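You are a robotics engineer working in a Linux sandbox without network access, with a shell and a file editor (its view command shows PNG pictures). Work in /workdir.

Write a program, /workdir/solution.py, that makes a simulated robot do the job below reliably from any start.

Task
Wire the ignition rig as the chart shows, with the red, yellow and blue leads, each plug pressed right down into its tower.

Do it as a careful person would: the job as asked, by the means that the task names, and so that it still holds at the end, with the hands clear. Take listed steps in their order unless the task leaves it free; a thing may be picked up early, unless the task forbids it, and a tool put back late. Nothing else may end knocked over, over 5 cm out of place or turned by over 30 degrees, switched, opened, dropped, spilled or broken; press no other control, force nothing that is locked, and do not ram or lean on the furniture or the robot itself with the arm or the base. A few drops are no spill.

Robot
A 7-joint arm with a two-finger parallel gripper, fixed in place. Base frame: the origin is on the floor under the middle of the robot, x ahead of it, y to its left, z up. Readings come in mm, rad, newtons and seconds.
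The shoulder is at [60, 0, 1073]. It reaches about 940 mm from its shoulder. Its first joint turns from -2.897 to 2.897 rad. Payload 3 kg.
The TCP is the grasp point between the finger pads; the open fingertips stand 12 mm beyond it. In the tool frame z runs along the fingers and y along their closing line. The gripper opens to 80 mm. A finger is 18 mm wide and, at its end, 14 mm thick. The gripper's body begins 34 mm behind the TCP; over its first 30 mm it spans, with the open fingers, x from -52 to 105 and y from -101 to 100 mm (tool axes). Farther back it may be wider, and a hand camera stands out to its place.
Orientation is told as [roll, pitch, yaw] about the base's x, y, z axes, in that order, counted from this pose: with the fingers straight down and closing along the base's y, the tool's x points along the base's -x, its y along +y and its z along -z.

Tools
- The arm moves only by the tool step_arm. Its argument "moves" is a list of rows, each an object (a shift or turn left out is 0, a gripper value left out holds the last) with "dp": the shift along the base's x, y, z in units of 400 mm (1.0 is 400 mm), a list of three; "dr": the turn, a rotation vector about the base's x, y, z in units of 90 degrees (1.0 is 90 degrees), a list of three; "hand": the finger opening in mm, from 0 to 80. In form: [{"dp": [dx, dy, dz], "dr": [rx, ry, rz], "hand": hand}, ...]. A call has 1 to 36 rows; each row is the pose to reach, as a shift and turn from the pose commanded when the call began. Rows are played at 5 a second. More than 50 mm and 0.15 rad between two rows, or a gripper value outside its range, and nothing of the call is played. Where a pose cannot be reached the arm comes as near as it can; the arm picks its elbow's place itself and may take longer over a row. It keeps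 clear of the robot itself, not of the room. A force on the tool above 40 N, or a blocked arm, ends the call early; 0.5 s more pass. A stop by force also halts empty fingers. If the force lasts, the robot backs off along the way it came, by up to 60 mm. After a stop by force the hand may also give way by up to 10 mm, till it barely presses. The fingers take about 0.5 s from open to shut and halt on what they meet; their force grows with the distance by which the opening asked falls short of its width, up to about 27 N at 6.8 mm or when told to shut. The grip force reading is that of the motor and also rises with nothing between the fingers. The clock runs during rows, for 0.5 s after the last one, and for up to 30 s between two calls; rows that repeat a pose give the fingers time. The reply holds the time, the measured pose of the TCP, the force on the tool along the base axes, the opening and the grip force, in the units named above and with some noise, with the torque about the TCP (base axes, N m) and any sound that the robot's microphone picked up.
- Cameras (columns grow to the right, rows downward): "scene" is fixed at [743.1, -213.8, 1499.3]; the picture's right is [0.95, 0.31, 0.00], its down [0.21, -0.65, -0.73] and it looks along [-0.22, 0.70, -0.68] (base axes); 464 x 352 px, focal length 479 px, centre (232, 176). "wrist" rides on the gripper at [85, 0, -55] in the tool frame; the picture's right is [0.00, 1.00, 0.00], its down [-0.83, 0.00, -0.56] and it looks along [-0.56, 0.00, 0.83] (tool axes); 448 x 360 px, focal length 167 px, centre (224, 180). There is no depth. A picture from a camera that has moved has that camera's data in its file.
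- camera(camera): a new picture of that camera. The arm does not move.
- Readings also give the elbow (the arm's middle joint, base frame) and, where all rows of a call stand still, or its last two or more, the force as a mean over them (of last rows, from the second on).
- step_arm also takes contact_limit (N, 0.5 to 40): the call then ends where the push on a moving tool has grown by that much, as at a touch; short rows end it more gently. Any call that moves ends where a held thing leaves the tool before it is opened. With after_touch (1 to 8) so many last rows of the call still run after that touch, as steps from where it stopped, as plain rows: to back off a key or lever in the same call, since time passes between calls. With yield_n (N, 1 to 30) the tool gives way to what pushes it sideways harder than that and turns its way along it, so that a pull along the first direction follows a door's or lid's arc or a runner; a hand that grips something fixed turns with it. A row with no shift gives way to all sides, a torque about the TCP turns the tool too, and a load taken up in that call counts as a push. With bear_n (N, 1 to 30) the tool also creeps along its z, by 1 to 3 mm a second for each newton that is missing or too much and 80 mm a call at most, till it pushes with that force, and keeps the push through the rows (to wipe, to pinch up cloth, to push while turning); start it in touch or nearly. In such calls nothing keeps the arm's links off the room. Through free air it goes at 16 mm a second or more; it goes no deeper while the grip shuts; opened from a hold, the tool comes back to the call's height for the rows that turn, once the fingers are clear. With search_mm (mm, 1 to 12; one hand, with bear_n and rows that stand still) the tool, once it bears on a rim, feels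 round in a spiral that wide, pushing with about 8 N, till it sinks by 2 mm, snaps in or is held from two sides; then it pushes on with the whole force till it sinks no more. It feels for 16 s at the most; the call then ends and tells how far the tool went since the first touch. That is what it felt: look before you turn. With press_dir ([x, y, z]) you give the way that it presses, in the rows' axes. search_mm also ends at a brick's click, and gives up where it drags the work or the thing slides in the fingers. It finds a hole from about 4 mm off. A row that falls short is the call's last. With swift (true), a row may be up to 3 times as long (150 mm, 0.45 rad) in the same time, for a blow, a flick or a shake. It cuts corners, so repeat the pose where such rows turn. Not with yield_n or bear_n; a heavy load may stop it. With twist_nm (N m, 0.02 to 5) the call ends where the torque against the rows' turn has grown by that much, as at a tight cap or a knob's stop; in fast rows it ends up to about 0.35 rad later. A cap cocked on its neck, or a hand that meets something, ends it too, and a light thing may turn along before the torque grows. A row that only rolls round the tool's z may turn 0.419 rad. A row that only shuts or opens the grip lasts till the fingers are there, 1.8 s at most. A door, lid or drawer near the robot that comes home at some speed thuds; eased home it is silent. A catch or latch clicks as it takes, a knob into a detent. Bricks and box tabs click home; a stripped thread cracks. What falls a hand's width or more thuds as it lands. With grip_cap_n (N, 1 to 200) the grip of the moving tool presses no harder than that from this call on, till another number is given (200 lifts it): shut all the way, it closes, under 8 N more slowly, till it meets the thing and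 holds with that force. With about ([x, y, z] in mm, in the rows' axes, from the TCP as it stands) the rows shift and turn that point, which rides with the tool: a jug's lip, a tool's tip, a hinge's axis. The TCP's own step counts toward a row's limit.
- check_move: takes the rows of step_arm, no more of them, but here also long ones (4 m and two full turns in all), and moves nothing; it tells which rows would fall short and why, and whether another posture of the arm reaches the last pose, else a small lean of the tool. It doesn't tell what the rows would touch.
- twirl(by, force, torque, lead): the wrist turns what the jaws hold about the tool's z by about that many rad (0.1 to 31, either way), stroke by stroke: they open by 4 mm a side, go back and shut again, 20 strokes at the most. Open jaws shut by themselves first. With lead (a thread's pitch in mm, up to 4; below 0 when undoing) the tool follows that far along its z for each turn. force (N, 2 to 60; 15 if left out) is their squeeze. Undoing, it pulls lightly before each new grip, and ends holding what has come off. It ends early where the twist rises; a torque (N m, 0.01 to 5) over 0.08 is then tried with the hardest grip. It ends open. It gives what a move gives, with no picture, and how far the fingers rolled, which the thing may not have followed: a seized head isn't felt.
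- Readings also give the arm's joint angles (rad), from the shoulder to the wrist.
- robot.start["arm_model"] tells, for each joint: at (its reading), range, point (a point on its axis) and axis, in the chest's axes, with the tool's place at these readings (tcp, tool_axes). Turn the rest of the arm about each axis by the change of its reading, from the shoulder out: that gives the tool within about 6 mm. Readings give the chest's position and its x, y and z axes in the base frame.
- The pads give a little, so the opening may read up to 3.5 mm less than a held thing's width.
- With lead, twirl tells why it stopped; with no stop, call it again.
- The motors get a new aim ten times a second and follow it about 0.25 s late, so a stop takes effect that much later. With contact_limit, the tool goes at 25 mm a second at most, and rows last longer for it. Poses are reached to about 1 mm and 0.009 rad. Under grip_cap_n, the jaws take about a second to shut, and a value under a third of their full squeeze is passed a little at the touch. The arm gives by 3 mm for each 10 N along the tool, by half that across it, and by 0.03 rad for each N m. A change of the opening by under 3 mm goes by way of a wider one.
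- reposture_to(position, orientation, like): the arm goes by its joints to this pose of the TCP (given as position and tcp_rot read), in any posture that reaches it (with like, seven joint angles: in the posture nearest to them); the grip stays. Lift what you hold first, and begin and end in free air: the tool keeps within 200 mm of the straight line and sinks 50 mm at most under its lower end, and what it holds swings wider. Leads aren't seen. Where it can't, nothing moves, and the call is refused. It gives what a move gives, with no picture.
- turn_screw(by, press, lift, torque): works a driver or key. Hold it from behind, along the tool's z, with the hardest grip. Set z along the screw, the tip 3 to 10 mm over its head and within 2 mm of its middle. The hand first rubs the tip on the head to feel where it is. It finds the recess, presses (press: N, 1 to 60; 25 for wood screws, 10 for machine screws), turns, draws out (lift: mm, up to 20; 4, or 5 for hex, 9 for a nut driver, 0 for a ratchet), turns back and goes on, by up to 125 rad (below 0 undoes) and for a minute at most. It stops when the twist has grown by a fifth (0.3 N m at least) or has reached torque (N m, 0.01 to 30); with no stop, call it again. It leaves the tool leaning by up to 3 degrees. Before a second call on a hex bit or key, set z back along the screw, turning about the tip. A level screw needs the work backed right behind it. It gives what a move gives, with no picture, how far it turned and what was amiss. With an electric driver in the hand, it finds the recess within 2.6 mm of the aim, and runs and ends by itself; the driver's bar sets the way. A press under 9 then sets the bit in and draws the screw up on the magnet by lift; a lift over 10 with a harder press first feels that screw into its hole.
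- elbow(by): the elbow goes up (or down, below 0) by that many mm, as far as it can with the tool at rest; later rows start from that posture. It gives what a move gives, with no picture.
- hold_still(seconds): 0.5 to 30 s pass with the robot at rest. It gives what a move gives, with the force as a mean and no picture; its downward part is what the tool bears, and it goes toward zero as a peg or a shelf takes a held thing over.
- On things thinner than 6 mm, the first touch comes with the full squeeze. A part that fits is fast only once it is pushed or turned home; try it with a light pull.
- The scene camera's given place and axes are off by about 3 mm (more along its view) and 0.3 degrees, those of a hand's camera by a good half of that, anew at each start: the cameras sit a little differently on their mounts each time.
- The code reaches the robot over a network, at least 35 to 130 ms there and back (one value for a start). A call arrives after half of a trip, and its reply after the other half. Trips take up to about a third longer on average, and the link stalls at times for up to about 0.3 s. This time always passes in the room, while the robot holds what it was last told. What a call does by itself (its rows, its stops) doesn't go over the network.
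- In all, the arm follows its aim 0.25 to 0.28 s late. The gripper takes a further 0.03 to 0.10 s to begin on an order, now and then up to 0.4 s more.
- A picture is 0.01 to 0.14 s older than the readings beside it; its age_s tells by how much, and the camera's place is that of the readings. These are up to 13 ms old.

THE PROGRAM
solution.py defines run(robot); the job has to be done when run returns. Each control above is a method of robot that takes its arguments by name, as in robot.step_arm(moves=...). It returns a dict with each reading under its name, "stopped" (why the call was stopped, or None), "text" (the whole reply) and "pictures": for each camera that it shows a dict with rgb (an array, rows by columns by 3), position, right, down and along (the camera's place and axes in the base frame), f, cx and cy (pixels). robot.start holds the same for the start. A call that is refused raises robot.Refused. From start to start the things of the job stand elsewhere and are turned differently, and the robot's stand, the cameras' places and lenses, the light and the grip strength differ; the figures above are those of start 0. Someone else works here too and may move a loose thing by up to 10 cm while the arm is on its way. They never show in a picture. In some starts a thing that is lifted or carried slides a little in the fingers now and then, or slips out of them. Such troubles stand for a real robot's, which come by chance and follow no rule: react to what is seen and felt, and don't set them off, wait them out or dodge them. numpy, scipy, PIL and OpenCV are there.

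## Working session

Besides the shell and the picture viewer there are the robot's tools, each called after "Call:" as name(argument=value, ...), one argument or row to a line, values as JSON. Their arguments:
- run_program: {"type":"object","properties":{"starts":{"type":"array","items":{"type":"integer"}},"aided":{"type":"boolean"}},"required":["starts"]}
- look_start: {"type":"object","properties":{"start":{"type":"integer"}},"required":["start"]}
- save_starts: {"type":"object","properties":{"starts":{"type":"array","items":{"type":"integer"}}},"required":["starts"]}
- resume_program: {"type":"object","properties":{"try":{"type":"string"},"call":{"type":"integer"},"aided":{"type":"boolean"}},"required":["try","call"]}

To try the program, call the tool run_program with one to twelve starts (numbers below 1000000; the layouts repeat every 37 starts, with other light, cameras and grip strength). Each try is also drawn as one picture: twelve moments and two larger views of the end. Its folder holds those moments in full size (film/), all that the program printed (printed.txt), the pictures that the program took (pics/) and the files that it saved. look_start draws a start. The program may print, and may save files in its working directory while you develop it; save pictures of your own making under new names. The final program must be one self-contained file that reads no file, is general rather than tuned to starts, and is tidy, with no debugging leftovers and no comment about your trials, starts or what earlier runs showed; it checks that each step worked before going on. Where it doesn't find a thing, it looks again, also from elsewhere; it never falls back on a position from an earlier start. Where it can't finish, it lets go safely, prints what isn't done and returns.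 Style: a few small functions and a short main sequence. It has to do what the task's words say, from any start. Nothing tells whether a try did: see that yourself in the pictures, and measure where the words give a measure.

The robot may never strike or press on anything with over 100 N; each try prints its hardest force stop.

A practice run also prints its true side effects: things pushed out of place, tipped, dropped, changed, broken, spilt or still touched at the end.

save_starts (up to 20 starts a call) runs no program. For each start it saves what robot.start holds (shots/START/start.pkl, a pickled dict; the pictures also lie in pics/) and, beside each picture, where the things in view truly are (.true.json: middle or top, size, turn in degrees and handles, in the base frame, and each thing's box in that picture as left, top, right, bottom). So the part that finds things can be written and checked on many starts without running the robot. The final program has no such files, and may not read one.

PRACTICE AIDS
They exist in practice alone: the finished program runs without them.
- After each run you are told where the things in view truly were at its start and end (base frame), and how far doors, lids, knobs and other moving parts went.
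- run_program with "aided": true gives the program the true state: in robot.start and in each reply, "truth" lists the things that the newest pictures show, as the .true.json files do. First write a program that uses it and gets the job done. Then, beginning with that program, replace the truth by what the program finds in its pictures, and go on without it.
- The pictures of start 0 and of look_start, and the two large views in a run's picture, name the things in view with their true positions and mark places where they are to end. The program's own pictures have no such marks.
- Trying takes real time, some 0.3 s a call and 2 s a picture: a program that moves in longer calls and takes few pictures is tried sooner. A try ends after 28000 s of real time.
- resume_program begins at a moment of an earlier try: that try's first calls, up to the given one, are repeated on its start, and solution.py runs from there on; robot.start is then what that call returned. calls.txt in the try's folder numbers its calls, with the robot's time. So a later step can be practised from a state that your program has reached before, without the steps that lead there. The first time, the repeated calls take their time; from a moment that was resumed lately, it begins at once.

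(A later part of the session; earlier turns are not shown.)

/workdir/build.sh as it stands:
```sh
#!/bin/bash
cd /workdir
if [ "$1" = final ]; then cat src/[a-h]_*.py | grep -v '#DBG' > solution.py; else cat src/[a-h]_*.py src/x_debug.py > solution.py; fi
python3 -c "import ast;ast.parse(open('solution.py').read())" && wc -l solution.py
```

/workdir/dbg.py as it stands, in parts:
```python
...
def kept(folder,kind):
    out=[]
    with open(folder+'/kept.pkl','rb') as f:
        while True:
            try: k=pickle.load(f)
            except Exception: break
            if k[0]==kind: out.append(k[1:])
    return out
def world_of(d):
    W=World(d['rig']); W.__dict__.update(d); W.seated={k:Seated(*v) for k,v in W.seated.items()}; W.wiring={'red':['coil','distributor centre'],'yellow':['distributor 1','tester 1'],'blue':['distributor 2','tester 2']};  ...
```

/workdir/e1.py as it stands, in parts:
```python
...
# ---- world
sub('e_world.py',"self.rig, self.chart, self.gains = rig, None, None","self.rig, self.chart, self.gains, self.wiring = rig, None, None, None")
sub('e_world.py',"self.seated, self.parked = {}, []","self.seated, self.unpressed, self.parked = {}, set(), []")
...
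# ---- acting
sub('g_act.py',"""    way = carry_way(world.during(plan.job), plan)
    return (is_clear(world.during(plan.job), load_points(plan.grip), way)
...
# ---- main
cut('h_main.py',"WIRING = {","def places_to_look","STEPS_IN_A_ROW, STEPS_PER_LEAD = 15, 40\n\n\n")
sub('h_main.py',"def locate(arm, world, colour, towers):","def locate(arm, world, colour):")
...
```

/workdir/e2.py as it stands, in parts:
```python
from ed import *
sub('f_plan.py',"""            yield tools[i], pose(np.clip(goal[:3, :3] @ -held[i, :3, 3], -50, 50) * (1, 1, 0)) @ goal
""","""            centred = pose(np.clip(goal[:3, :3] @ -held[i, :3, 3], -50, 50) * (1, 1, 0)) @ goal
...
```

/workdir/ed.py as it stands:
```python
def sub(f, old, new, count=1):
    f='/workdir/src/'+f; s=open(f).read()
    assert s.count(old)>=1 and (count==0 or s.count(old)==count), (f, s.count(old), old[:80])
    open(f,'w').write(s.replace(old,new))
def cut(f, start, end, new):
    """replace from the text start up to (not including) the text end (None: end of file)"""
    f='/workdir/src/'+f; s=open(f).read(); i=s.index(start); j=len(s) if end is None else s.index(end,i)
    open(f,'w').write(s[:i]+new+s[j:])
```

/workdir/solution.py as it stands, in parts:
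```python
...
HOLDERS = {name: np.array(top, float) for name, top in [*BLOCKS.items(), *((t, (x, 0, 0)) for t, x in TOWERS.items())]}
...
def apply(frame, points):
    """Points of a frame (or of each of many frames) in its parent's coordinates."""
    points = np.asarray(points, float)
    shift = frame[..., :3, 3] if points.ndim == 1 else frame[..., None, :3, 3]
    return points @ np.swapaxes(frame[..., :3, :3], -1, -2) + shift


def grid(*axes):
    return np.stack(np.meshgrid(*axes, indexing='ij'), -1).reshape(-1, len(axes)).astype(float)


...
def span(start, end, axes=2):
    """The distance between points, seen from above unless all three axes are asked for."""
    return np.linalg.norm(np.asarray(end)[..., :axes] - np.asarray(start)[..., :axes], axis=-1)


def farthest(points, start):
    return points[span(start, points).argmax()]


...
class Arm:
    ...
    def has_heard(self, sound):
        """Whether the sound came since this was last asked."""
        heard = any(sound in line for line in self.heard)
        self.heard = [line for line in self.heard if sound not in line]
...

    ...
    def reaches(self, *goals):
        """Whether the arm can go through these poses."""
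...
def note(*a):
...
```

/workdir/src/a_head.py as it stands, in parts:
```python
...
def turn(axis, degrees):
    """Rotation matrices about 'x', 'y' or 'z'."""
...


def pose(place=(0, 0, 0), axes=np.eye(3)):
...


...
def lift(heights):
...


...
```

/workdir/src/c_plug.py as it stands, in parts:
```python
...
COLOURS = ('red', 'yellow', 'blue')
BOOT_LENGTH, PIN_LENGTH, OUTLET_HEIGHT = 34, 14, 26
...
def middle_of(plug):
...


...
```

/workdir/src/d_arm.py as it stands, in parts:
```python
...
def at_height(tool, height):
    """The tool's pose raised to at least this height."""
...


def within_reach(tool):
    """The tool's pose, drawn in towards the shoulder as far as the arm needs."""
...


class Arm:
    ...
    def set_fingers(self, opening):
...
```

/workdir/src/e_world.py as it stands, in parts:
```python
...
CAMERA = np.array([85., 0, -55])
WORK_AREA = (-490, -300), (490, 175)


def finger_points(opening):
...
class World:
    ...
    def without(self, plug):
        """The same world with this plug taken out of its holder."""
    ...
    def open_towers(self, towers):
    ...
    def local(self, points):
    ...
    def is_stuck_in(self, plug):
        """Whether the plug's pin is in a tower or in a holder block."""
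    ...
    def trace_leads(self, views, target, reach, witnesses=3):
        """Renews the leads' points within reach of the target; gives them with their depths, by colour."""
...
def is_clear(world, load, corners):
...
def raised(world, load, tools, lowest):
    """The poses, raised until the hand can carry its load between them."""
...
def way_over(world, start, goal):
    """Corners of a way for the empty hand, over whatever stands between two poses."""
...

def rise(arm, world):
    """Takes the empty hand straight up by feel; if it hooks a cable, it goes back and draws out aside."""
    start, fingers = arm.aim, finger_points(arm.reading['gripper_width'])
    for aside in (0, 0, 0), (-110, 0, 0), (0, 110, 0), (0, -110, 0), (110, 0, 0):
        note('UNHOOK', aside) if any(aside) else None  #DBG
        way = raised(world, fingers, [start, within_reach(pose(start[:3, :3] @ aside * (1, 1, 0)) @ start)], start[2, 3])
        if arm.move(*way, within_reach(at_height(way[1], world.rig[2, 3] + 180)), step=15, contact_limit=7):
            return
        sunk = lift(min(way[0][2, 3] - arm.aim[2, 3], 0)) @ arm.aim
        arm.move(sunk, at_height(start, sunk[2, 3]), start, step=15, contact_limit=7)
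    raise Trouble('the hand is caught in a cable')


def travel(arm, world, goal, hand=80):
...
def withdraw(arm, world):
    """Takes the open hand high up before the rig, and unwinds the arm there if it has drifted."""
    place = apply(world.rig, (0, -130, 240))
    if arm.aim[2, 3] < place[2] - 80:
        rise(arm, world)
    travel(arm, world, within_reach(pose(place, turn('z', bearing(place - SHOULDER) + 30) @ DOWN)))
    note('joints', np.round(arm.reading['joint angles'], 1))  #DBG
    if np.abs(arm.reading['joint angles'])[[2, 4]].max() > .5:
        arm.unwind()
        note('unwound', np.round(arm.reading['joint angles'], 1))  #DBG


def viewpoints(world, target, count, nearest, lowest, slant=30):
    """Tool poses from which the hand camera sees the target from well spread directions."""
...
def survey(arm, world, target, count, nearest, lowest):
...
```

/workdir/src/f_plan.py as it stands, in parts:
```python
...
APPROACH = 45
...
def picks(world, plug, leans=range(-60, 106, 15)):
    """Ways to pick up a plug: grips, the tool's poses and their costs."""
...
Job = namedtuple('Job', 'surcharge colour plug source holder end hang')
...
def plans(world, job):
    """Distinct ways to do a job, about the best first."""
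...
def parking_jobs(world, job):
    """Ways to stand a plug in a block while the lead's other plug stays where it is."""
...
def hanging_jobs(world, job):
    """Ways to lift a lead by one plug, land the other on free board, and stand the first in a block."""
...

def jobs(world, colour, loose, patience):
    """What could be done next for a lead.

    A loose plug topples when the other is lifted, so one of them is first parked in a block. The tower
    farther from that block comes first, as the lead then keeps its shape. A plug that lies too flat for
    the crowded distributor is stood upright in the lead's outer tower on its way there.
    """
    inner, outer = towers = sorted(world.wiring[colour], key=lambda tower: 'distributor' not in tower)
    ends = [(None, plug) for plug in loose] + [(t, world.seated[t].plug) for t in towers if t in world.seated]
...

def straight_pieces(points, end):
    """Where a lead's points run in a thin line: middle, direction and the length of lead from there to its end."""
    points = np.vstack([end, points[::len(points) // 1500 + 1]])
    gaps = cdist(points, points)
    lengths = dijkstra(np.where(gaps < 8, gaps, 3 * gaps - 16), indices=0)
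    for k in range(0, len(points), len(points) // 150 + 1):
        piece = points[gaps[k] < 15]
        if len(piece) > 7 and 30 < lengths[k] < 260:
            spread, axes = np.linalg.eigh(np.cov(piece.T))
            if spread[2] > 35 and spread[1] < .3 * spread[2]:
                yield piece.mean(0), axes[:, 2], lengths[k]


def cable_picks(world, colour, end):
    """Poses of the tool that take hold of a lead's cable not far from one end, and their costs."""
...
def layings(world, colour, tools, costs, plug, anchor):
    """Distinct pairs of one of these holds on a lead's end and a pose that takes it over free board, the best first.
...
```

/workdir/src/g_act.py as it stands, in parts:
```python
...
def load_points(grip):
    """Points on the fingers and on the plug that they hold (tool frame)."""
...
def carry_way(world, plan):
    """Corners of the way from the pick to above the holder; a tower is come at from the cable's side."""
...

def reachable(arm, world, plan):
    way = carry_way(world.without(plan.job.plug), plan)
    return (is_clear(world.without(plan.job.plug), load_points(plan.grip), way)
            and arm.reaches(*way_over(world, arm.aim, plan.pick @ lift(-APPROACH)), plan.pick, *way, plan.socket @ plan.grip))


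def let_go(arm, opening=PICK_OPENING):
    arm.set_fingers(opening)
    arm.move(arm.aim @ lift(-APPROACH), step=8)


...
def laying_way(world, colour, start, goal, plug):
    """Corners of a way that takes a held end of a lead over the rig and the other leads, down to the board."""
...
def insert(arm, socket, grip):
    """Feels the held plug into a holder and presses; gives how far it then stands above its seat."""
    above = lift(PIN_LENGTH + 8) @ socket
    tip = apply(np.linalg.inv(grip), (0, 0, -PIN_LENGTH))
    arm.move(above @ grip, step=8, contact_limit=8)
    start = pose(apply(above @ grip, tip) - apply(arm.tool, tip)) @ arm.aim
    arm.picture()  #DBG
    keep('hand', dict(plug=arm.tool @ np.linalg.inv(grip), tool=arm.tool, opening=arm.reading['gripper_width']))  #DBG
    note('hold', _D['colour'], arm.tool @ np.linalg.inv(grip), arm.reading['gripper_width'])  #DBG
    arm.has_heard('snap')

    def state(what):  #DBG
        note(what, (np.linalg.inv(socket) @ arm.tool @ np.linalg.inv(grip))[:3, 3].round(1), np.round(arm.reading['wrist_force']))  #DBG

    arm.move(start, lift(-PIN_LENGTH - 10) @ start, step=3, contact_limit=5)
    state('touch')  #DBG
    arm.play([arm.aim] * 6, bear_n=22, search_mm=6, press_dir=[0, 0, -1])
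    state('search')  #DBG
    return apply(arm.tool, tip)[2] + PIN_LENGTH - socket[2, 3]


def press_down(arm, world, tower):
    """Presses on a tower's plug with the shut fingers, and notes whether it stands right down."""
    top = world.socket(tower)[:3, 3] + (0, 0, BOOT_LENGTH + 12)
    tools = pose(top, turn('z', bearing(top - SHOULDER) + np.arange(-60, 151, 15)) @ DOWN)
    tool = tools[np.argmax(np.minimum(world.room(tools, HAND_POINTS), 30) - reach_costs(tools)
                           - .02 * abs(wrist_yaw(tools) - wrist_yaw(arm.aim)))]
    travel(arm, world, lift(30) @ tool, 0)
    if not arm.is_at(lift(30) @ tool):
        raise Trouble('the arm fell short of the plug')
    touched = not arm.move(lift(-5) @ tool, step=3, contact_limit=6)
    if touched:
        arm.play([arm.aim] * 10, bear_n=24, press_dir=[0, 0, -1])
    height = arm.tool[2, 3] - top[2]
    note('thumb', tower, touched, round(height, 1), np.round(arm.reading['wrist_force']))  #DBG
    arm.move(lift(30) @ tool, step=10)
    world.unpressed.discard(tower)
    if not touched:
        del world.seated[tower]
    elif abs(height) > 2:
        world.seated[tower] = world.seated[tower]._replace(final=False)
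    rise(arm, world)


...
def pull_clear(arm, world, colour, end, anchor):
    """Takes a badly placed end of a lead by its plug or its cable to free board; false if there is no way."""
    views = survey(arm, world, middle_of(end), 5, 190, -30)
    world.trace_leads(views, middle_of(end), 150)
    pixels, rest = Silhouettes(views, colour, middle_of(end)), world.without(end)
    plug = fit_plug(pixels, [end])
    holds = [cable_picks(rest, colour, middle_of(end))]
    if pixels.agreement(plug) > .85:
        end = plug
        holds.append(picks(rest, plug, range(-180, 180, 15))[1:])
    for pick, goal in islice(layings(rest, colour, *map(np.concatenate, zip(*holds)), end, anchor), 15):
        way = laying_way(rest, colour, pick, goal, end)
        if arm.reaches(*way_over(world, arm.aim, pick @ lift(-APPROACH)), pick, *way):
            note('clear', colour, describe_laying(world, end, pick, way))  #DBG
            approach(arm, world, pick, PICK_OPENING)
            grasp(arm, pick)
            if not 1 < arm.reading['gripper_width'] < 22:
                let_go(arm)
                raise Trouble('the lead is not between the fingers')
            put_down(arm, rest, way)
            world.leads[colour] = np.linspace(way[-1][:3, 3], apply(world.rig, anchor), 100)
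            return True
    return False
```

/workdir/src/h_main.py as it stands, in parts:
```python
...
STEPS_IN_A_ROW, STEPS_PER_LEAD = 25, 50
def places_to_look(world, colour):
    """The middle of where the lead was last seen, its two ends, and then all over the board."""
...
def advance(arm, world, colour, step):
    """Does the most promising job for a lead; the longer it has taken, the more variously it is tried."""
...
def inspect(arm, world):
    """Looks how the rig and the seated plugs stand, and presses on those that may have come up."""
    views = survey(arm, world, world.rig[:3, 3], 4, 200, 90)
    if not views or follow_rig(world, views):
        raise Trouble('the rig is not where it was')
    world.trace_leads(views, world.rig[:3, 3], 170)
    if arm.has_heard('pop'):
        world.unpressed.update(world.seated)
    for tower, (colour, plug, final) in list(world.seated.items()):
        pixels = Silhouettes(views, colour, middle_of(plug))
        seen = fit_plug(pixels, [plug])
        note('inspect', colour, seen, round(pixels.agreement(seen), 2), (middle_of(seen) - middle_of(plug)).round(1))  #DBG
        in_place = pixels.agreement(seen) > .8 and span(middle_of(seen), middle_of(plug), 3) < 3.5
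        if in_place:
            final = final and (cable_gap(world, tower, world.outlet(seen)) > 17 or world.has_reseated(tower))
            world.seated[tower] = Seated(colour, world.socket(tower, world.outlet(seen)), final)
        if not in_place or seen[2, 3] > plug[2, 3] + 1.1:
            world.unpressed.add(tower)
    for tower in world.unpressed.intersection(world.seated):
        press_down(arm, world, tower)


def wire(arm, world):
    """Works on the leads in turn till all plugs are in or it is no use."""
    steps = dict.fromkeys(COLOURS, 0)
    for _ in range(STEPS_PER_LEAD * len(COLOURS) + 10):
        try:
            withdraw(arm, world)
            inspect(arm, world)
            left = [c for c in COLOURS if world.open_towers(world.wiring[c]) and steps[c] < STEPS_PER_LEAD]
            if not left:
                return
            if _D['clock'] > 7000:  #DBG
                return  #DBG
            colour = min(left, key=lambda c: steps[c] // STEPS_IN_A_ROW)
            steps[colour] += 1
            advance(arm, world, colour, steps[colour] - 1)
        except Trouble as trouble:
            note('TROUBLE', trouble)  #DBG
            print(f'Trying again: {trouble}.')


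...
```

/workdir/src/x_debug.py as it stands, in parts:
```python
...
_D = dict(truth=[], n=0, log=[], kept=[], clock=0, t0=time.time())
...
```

```bash
cd /workdir; cp -r src src_old5; cat > /tmp/e5.py <<'EOF'
import sys; sys.path.insert(0,'/workdir')
from ed import *
sub('e_world.py','''    """Takes the empty hand straight up by feel; if it hooks a cable, it goes back and draws out aside."""
    start, fingers = arm.aim, finger_points(arm.reading['gripper_width'])
''','''    """Takes the empty hand up out of the leads by feel; if it hooks one, it goes back and draws out aside."""
    start, fingers = arm.aim, finger_points(arm.reading['gripper_width'])
    top = world.rig[2, 3] + ABOVE_LEADS
    if start[2, 3] > top - 20:
        return
''')
sub('e_world.py','within_reach(at_height(way[1], world.rig[2, 3] + 180))','within_reach(at_height(way[1], top))')
sub('e_world.py','''WORK_AREA = (-490, -300), (490, 175)
''','''WORK_AREA = (-490, -300), (490, 175)
ABOVE_LEADS = 180
''')
sub('e_world.py','''    if arm.aim[2, 3] < place[2] - 80:
        rise(arm, world)
''','''    rise(arm, world)
''')
sub('g_act.py','''    travel(arm, world, lift(30) @ tool, 0)
''','''    rise(arm, world)
    arm.set_fingers(0)
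    travel(arm, world, lift(30) @ tool, 0)
''')
sub('g_act.py','''    views = survey(arm, world, middle_of(end), 5, 190, -30)
''','''    views = survey(arm, world, middle_of(end), 5, 190, -30)
    if not views:
        return False
''')
sub('h_main.py','''    """Looks how the rig and the seated plugs stand, and presses on those that may have come up."""''','''    """Looks how the rig and the seated plugs stand; presses on, and gives, those that may have come up."""''')
sub('h_main.py','''    for tower in world.unpressed.intersection(world.seated):
        press_down(arm, world, tower)
''','''    doubtful = sorted(world.unpressed.intersection(world.seated))
    for tower in doubtful:
        press_down(arm, world, tower)
    return doubtful
''')
cut('h_main.py','def wire','        except Trouble as trouble:\n            note','''def wire(arm, world):
    """Works on the leads in turn till all plugs are seen to be in, or it is no use."""
    steps, checks = dict.fromkeys(COLOURS, 0), 0
    for _ in range(STEPS_PER_LEAD * len(COLOURS) + 10):
        try:
            withdraw(arm, world)
            pressed = inspect(arm, world)
            left = [c for c in COLOURS if world.open_towers(world.wiring[c]) and steps[c] < STEPS_PER_LEAD]
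            if left:
                colour = min(left, key=lambda c: steps[c] // STEPS_IN_A_ROW)
                steps[colour] += 1
                advance(arm, world, colour, steps[colour] - 1)
            elif not pressed or (checks := checks + 1) > 2:
                return
''')
EOF
python3 /tmp/e5.py; ./build.sh; cat > t_fuzz.py <<'EOF'
from dbg import *
import traceback,warnings
warnings.simplefilter('error')
k,d,tr=kept('runs/017_start106','state')[7]
def fresh():
    W=world_of(copy.deepcopy(d['world'])); return W
def attempt(name,f):
    try: print(name,'ok',f())
    except Exception as e: print(name,'FAIL',traceback.format_exc()[-400:])
c=d['colour']; loose=d['loose']
for label,edit in (('normal',lambda W:None),('no leads',lambda W:W.leads.update({c:np.zeros((0,3)) for c in COLOURS})),('one point',lambda W:W.leads.update({c:W.leads[c][:1] for c in COLOURS}))):
    W=fresh(); edit(W); print('==',label)
    far=pose((1500,900,760),turn('x',90)); inside=W.rig@pose((-16,0,-70)); floor=pose((400,100,10),turn('x',90))
    for name,L in (('loose',loose),('none',[]),('one',loose[:1]),('far',[far,loose[0]]),('inside',[inside,loose[0]]),('floor',[floor])):
        attempt('jobs '+name,lambda:len([p for j in jobs(W,c,L,30) for p in islice(plans(W,j),1)]))
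    for name,end in (('loose',loose[0]),('far',far),('inside',inside),('floor',floor)):
        def f():
            holds=[cable_picks(W,c,middle_of(end)),picks(W,end,range(-180,180,15))[1:]]
            n=0
            for hs in (holds,holds[:1]):
                for pick,goal in islice(layings(W,c,*map(np.concatenate,zip(*hs)),end,np.array([0.,0,-80])),2):
                    laying_way(W,c,pick,goal,end); n+=1
            return n,len(viewpoints(W,middle_of(end),5,190,-30))
        attempt('clear '+name,f)
    attempt('trace',lambda:len(W.trace_leads([],W.rig[:3,3],100)))
    attempt('trace far',lambda:len(W.trace_leads([],np.array([3000.,0,0]),100)))
    attempt('places',lambda:len(list(places_to_look(W,c))))
EOF
python3 t_fuzz.py
```

```text
1623 solution.py
== normal
jobs loose ok 1
jobs none ok 0
jobs one ok 1
jobs far ok 1
jobs inside ok 1
jobs floor ok 0
clear loose ok (4, 5)
clear far ok (0, 0)
clear inside ok (0, 5)
clear floor ok (0, 0)
trace ok 3
trace far ok 3
places ok 7
== no leads
jobs loose ok 1
jobs none ok 0
jobs one ok 1
jobs far ok 1
jobs inside ok 1
jobs floor ok 0
clear loose ok (2, 5)
clear far ok (0, 0)
clear inside ok (0, 5)
clear floor ok (0, 0)
trace ok 3
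trace far ok 3
places ok 4
== one point
jobs loose ok 1
jobs none ok 0
jobs one ok 1
jobs far ok 1
jobs inside ok 1
jobs floor ok 0
clear loose ok (2, 5)
clear far ok (0, 0)
clear inside ok (0, 5)
clear floor ok (0, 0)
trace ok 3
trace far ok 3
places ok 7
```

```bash
cd /workdir; cp solution.py /tmp/debug_solution.py; ./build.sh final; cat > lint.py <<'EOF'
import ast,re,builtins,symtable
s=open('/workdir/solution.py').read(); t=ast.parse(s)
loads=[n.id for n in ast.walk(t) if isinstance(n,ast.Name) and isinstance(n.ctx,ast.Load)]+[n.attr for n in ast.walk(t) if isinstance(n,ast.Attribute) and isinstance(n.ctx,ast.Load)]
top=set()
for n in t.body:
    if isinstance(n,(ast.FunctionDef,ast.ClassDef)): top.add(n.name)
    elif isinstance(n,ast.Assign): top|={x.id for y in n.targets for x in ast.walk(y) if isinstance(x,ast.Name)}
    elif isinstance(n,(ast.Import,ast.ImportFrom)): top|={a.asname or a.name for a in n.names}
print('unused top',[n for n in top if n not in loads])
F=[n for n in ast.walk(t) if isinstance(n,ast.FunctionDef)]
print('unused methods',[f.name for f in F if f.name not in loads and not f.name.startswith('__')])
for f in F:
    st={n.id for n in ast.walk(f) if isinstance(n,ast.Name) and isinstance(n.ctx,ast.Store)}|{a.arg for a in f.args.args}
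    ld={n.id for n in ast.walk(f) if isinstance(n,ast.Name) and isinstance(n.ctx,ast.Load)}
    u=st-ld-{'_','self'}
    if u: print('unused in',f.name,u)
def walk(tab):
    for y in tab.get_symbols():
        if y.is_global() and y.is_referenced() and y.get_name() not in top and not hasattr(builtins,y.get_name()): print('undefined',y.get_name(),'in',tab.get_name())
    for c in tab.get_children(): walk(c)
walk(symtable.symtable(s,'s','exec'))
print('long',[(i+1,len(l)) for i,l in enumerate(s.splitlines()) if len(l)>120])
print('functions',len(F),'longest',sorted(((f.end_lineno-f.lineno+1,f.name) for f in F),reverse=True)[:8])
print('blank runs',[s[:m.start()].count('\n') for m in re.finditer(r'\n{4,}',s)], 'inner',[s[:m.start()].count('\n') for m in re.finditer(r'\n\n\n +\S',s)])
print(re.findall(r'.*(?:DBG|truth|open\(|pickle|note\(|keep\(|_D\b).*',s))
EOF
python3 lint.py; awk 'length>120 {print NR": "$0}' solution.py; grep -n '#' solution.py | cut -c1-150
```

```text
1520 solution.py
unused top ['run']
unused methods ['run']
undefined x in top
undefined y in top
undefined name in top
undefined top in top
undefined z in top
long [(441, 122), (785, 121), (1093, 125), (1161, 122), (1228, 126), (1409, 122)]
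functions 147 longest [(34, 'jobs'), (26, 'plans'), (24, 'pull_clear'), (22, 'press_down'), (22, 'layings'), (22, 'follow_rig'), (21, 'inspect'), (20, 'find_rig')]
blank runs [] inner [1318]
[]
441:             return plug @ pose((0, 0, 17)) @ pose(x[:3], Rotation.from_rotvec(x[3:] / 20).as_matrix()) @ pose((0, 0, -17))
785:         way = raised(world, fingers, [start, within_reach(pose(start[:3, :3] @ aside * (1, 1, 0)) @ start)], start[2, 3])
1093:         cost += ((span(goal, job.end) - span(start, job.end)) / 50) ** 2 + (swing / 70) ** 2 + (span(start, goal) / 120) ** 2
1161:     side, skew, lean, roll, back = grid([0, 180], [0, -20, 20, -38, 38], range(-40, 41, 20), [0, -15, 15], [0, 6, 10.5]).T
1228:             and arm.reaches(*way_over(world, arm.aim, plan.pick @ lift(-APPROACH)), plan.pick, *way, plan.socket @ plan.grip))
1409:             yield (middle, farthest(lead, middle), farthest(lead, farthest(lead, middle)))[part][:2], 210 if part else 260
25:# Where the chart draws the plug on each of the towers, from the middle of its lower edge.
30:# Solids of the rig and its board: (x, y, half length, half width, corner radius, top).
43:# ---------------------------------------------------------------- geometry
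108:# ---------------------------------------------------------------- finding the rig
247:# ---------------------------------------------------------------- finding the leads
251:# Cylinders of a plug: (middle, axis, half length, radius).
496:# ---------------------------------------------------------------- the arm
632:# ---------------------------------------------------------------- the workplace
645:# Points on the hand and the wrist (tool frame), with some room to spare.
653:# A plug in a tower; it is final once it is right down and its cable is out of the way.
916:# ---------------------------------------------------------------- choosing a grip
981:# ---------------------------------------------------------------- choosing what to do
983:# A plug that is to go from the board, a block or a tower (source) to a holder. The cable runs towards
984:# end (rig frame); with hang, the lead is first lifted till it hangs, and its other plug is landed there.
1200:# ---------------------------------------------------------------- handling a plug
1398:# ---------------------------------------------------------------- the job
```

```bash
cd /workdir; cat > /tmp/e6.py <<'EOF'
import sys; sys.path.insert(0,'/workdir')
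from ed import *
sub('c_plug.py','''            return plug @ pose((0, 0, 17)) @ pose(x[:3], Rotation.from_rotvec(x[3:] / 20).as_matrix()) @ pose((0, 0, -17))
''','''            change = pose(x[:3], Rotation.from_rotvec(x[3:] / 20).as_matrix())
            return plug @ lift(BOOT_LENGTH / 2) @ change @ lift(-BOOT_LENGTH / 2)
''')
sub('e_world.py','''        way = raised(world, fingers, [start, within_reach(pose(start[:3, :3] @ aside * (1, 1, 0)) @ start)], start[2, 3])
''','''        beside = within_reach(pose(start[:3, :3] @ aside * (1, 1, 0)) @ start)
        way = raised(world, fingers, [start, beside], start[2, 3])
''')
sub('f_plan.py','''        cost += ((span(goal, job.end) - span(start, job.end)) / 50) ** 2 + (swing / 70) ** 2 + (span(start, goal) / 120) ** 2
''','''        stretch = span(goal, job.end) - span(start, job.end)
        cost += (stretch / 50) ** 2 + (swing / 70) ** 2 + (span(start, goal) / 120) ** 2
''')
sub('f_plan.py','''    side, skew, lean, roll, back = grid([0, 180], [0, -20, 20, -38, 38], range(-40, 41, 20), [0, -15, 15], [0, 6, 10.5]).T
''','''    side, skew, lean, roll, back = grid([0, 180], [0, -20, 20, -38, 38], range(-40, 41, 20), [0, -15, 15],
                                        [0, 6, 10.5]).T
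''')
cut('g_act.py','def reachable','def let_go','''def reachable(arm, world, plan):
    rest = world.without(plan.job.plug)
    coming, carrying = way_over(world, arm.aim, plan.pick @ lift(-APPROACH)), carry_way(rest, plan)
    return (is_clear(rest, load_points(plan.grip), carrying)
            and arm.reaches(*coming, plan.pick, *carrying, plan.socket @ plan.grip))


''')
sub('h_main.py','''            yield (middle, farthest(lead, middle), farthest(lead, farthest(lead, middle)))[part][:2], 210 if part else 260
''','''            end = farthest(lead, middle)
            yield (middle, end, farthest(lead, end))[part][:2], 210 if part else 260
''')
sub('g_act.py','''    arm.has_heard('snap')

    def state(what):  #DBG
        note(what, (np.linalg.inv(socket) @ arm.tool @ np.linalg.inv(grip))[:3, 3].round(1), np.round(arm.reading['wrist_force']))  #DBG

''','''    arm.has_heard('snap')
    state = lambda what: note(what, (np.linalg.inv(socket) @ arm.tool @ np.linalg.inv(grip))[:3, 3].round(1), np.round(arm.reading['wrist_force']))  #DBG
''')
cut('f_plan.py','def jobs(world','def straight_pieces','''def jobs_with_other_loose(world, job, inner, outer, patience):
    """A loose plug topples when the other is lifted, so one of them had best be parked in a block first."""
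    yield from hanging_jobs(world, job._replace(surcharge=patience + 10 * (job.source == inner)))
    free = not job.source and not world.is_stuck_in(job.plug)
    if free:
        yield from parking_jobs(world, job)
        yield job._replace(surcharge=20, holder=outer)
    if free or job.source == outer:
        yield job._replace(surcharge=16, holder=inner)


def jobs_with_other_parked(world, job, inner, outer):
    """The tower farther from the block comes first, as the lead then keeps its shape.

    Changing towers turns the parked plug, should the hand not get at it.
    """
    if not job.source:
        nearer, farther = sorted((inner, outer), key=lambda tower: span(HOLDERS[tower], job.end))
        yield job._replace(surcharge=8, holder=nearer)
        yield job._replace(holder=farther)
    elif job.source == inner and world.seated[inner].final:
        yield job._replace(surcharge=20, holder=outer)
    else:
        yield job._replace(surcharge=10 * (job.source == outer), holder=inner)


def jobs_with_other_seated(world, job, inner, outer, taken):
    """A plug that lies too flat for the crowded distributor can be stood upright in a block on its way."""
    if not job.source or not world.seated[job.source].final:
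        yield job._replace(holder=outer if taken == inner else inner)
    if taken == outer and not job.source and not world.is_stuck_in(job.plug):
        yield from parking_jobs(world, job._replace(surcharge=4))


def jobs(world, colour, loose, patience):
    """What could be done next with either end of a lead; its inner tower is the one on the distributor."""
    towers = sorted(world.wiring[colour], key=lambda tower: 'distributor' not in tower)
    ends = [(None, plug) for plug in loose] + [(t, world.seated[t].plug) for t in towers if t in world.seated]
    for source, plug in ends:
        taken, other = next((end for end in ends if end[1] is not plug), (None, None))
        lead = np.vstack([world.leads[colour], plug[:3, 3]])
        end = farthest(lead, plug[:3, 3]) if other is None else apply(other, (80 * bool(taken), 0, 0))
        job = Job(0, colour, plug, source, None, world.local(end), None)
        if taken:
            yield from jobs_with_other_seated(world, job, *towers, taken)
        elif other is not None and world.is_stuck_in(other):
            yield from jobs_with_other_parked(world, job, *towers)
        else:
            yield from jobs_with_other_loose(world, job, *towers, patience)


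''')
EOF
python3 /tmp/e6.py; ./build.sh final; python3 lint.py
cat > t_same.py <<'EOF'
# the split job generator must give the same jobs as the build that was run
import glob,pickle,copy,numpy as np
from dbg import kept
def ns(f):
    d={}; exec(compile(open(f).read(),f,'exec'),d); return d
A,B=ns('/tmp/debug_solution.py'),ns('solution.py'); n=bad=0
for run in sorted(glob.glob('runs/017_*')):
    for k,d,_ in kept(run,'state'):
        out=[]
        for N in (A,B):
            W=N['World'](d['world']['rig']); W.__dict__.update(copy.deepcopy(d['world'])); W.seated={t:N['Seated'](*v) for t,v in W.seated.items()}
            out.append([(round(j.surcharge,3),j.source,j.holder,j.end.round(2).tolist(),j.hang) for j in N['jobs'](W,d['colour'],d['loose'],30)])
        n+=1; bad+=out[0]!=out[1]
print(n,'states',bad,'differ')
EOF
python3 t_same.py; sed -n '1410,1540p' solution.py
```

```text
1539 solution.py
unused top ['run']
unused methods ['run']
undefined x in top
undefined y in top
undefined name in top
undefined top in top
undefined z in top
long []
functions 150 longest [(26, 'plans'), (24, 'pull_clear'), (22, 'press_down'), (22, 'layings'), (22, 'follow_rig'), (21, 'inspect'), (20, 'find_rig'), (20, 'find_chart')]
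blank runs [] inner []
[]
134 states 0 differ
            put_down(arm, rest, way)
            world.leads[colour] = np.linspace(way[-1][:3, 3], apply(world.rig, anchor), 100)
            return True
    return False


# ---------------------------------------------------------------- the job

STEPS_IN_A_ROW, STEPS_PER_LEAD = 25, 50


def places_to_look(world, colour):
    """The middle of where the lead was last seen, its two ends, and then all over the board."""
    for part in range(3):
        lead = world.local(world.leads[colour])
        if len(lead):
            middle = np.percentile(lead, (10, 90), axis=0).mean(0)
            end = farthest(lead, middle)
            yield (middle, end, farthest(lead, end))[part][:2], 210 if part else 260
    yield from ((place, 260) for place in ((-250, 0), (0, -130), (250, 0), (0, 80)))


def locate(arm, world, colour):
    """The loose plugs of a lead and the views that show them; notes plugs found standing in its towers."""
    wanted = sum(tower not in world.seated for tower in world.wiring[colour])
    plugs, views, world.parked = [], [], []
    for look, (place, distance) in enumerate(places_to_look(world, colour)):
        target = apply(world.rig, (*place + world.chance.uniform(-20, 20, 2), BOARD + 20))
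        views += (seen := survey(arm, world, target, 4, distance, 100))
        points, depths = world.trace_leads(seen, target, 250)[colour]
        new = (world.clearance(points) > 6) & np.all([span(points, middle_of(p), 3) > 22 for p in plugs], 0)
        plugs += find_plugs(seen, colour, points[new], depths[new], wanted - len(plugs))
        if len(plugs) == wanted or (look >= 2 and len(world.leads[colour]) > 150):
            break
    for tower in world.wiring[colour]:
        for plug in [p for p in plugs if span(p[:3, 3], world.socket(tower)[:3, 3], 3) < 9 and p[2, 2] > .9]:
            world.seated[tower] = Seated(colour, plug, False)
            plugs = [p for p in plugs if p is not plug]
    world.parked = [plug for plug in plugs if world.is_stuck_in(plug) and plug[2, 2] > .9]
    return plugs, views


def carry_out(arm, world, best, views):
    """Measures the plug of a plan from near by and does its job; false if the arm finds no way."""
    job = best.job
    target = middle_of(job.plug)
    nearest = sorted(views, key=lambda view: span(view.picture['position'], target, 3))[:4]
    pixels = Silhouettes(nearest + survey(arm, world, target, 3, 150, -60), job.colour, target)
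    plug = fit_plug(pixels, [job.plug])
    if pixels.agreement(plug) < .8:
        raise Trouble('the plug is not where it was seen')
    for plan in islice(plans(world, job._replace(plug=plug)), 20):
        if plan.cost < best.cost + 15 and reachable(arm, world, plan):
            world.tries[kind_of(job)] += 1
            transfer(arm, world, plan)
            return True
    return False


def free_an_end(arm, world, colour, loose):
    """Moves one of a lead's ends that are not yet in a tower to free board; false if there is no way."""
    held = [world.seated[tower].plug for tower in world.wiring[colour] if tower in world.seated]
    ends = sorted(loose, key=lambda plug: world.is_stuck_in(plug) + 1.3 * world.chance.random()) + held
    while len(ends) < 2 and len(world.leads[colour]):
        ends.insert(0, pose(farthest(world.leads[colour], (ends + [world.rig])[0][:3, 3]) - (0, 0, BOOT_LENGTH / 2)))
    return len(held) < 2 == len(ends) and pull_clear(arm, world, colour, ends[0], world.local(middle_of(ends[1])))


def advance(arm, world, colour, step):
    """Does the most promising job for a lead; the longer it has taken, the more variously it is tried."""
    loose, views = locate(arm, world, colour)
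    patience, last_resort = (32, 52) + world.chance.uniform(-1, 1.5, 2) * min(step, 15)
    options = [plan for job in jobs(world, colour, loose, patience) for plan in islice(plans(world, job), 1)]
    for plan in sorted(options + [None], key=lambda plan: plan.cost if plan else last_resort):
        if carry_out(arm, world, plan, views) if plan else free_an_end(arm, world, colour, loose):
            return
    raise Trouble(f'the {colour} lead can not be taken')


def inspect(arm, world):
    """Looks how the rig and the seated plugs stand; presses on, and gives, those that may have come up."""
    views = survey(arm, world, world.rig[:3, 3], 4, 200, 90)
    if not views or follow_rig(world, views):
        raise Trouble('the rig is not where it was')
    world.trace_leads(views, world.rig[:3, 3], 170)
    if arm.has_heard('pop'):
        world.unpressed.update(world.seated)
    for tower, (colour, plug, final) in list(world.seated.items()):
        pixels = Silhouettes(views, colour, middle_of(plug))
        seen = fit_plug(pixels, [plug])
        in_place = pixels.agreement(seen) > .8 and span(middle_of(seen), middle_of(plug), 3) < 3.5
        if in_place:
            final = final and (cable_gap(world, tower, world.outlet(seen)) > 17 or world.has_reseated(tower))
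            world.seated[tower] = Seated(colour, world.socket(tower, world.outlet(seen)), final)
        if not in_place or seen[2, 3] > plug[2, 3] + 1.1:
            world.unpressed.add(tower)
    doubtful = sorted(world.unpressed.intersection(world.seated))
    for tower in doubtful:
        press_down(arm, world, tower)
    return doubtful


def wire(arm, world):
    """Works on the leads in turn till all plugs are seen to be in, or it is no use."""
    steps, checks = dict.fromkeys(COLOURS, 0), 0
    for _ in range(STEPS_PER_LEAD * len(COLOURS) + 10):
        try:
            withdraw(arm, world)
            pressed = inspect(arm, world)
            left = [c for c in COLOURS if world.open_towers(world.wiring[c]) and steps[c] < STEPS_PER_LEAD]
            if left:
                colour = min(left, key=lambda c: steps[c] // STEPS_IN_A_ROW)
                steps[colour] += 1
                advance(arm, world, colour, steps[colour] - 1)
            elif not pressed or (checks := checks + 1) > 2:
                return
        except Trouble as trouble:
            print(f'Trying again: {trouble}.')


def run(robot):
    arm = Arm(robot)
    try:
        world = find_rig(arm)
        wire(arm, world)
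        for tower in world.open_towers(TOWERS):
            print(f'Not done: the plug for {tower} is not seated.')
        withdraw(arm, world)
    except Trouble as trouble:
        print(f'Not done: {trouble}.')
```

```bash
cd /workdir; cat > /tmp/e7.py <<'EOF'
import sys; sys.path.insert(0,'/workdir')
from ed import *
sub('h_main.py','STEPS_IN_A_ROW, STEPS_PER_LEAD = 25, 50','STEPS_IN_A_ROW, STEPS_PER_LEAD, STEPS_IN_ALL = 24, 48, 85')
sub('h_main.py','''    for _ in range(STEPS_PER_LEAD * len(COLOURS) + 10):
''','''    for _ in range(STEPS_IN_ALL):
        if _D['clock'] > 6500:  #DBG
            return  #DBG
''')
EOF
python3 /tmp/e7.py; ./build.sh
```

```text
1643 solution.py
```

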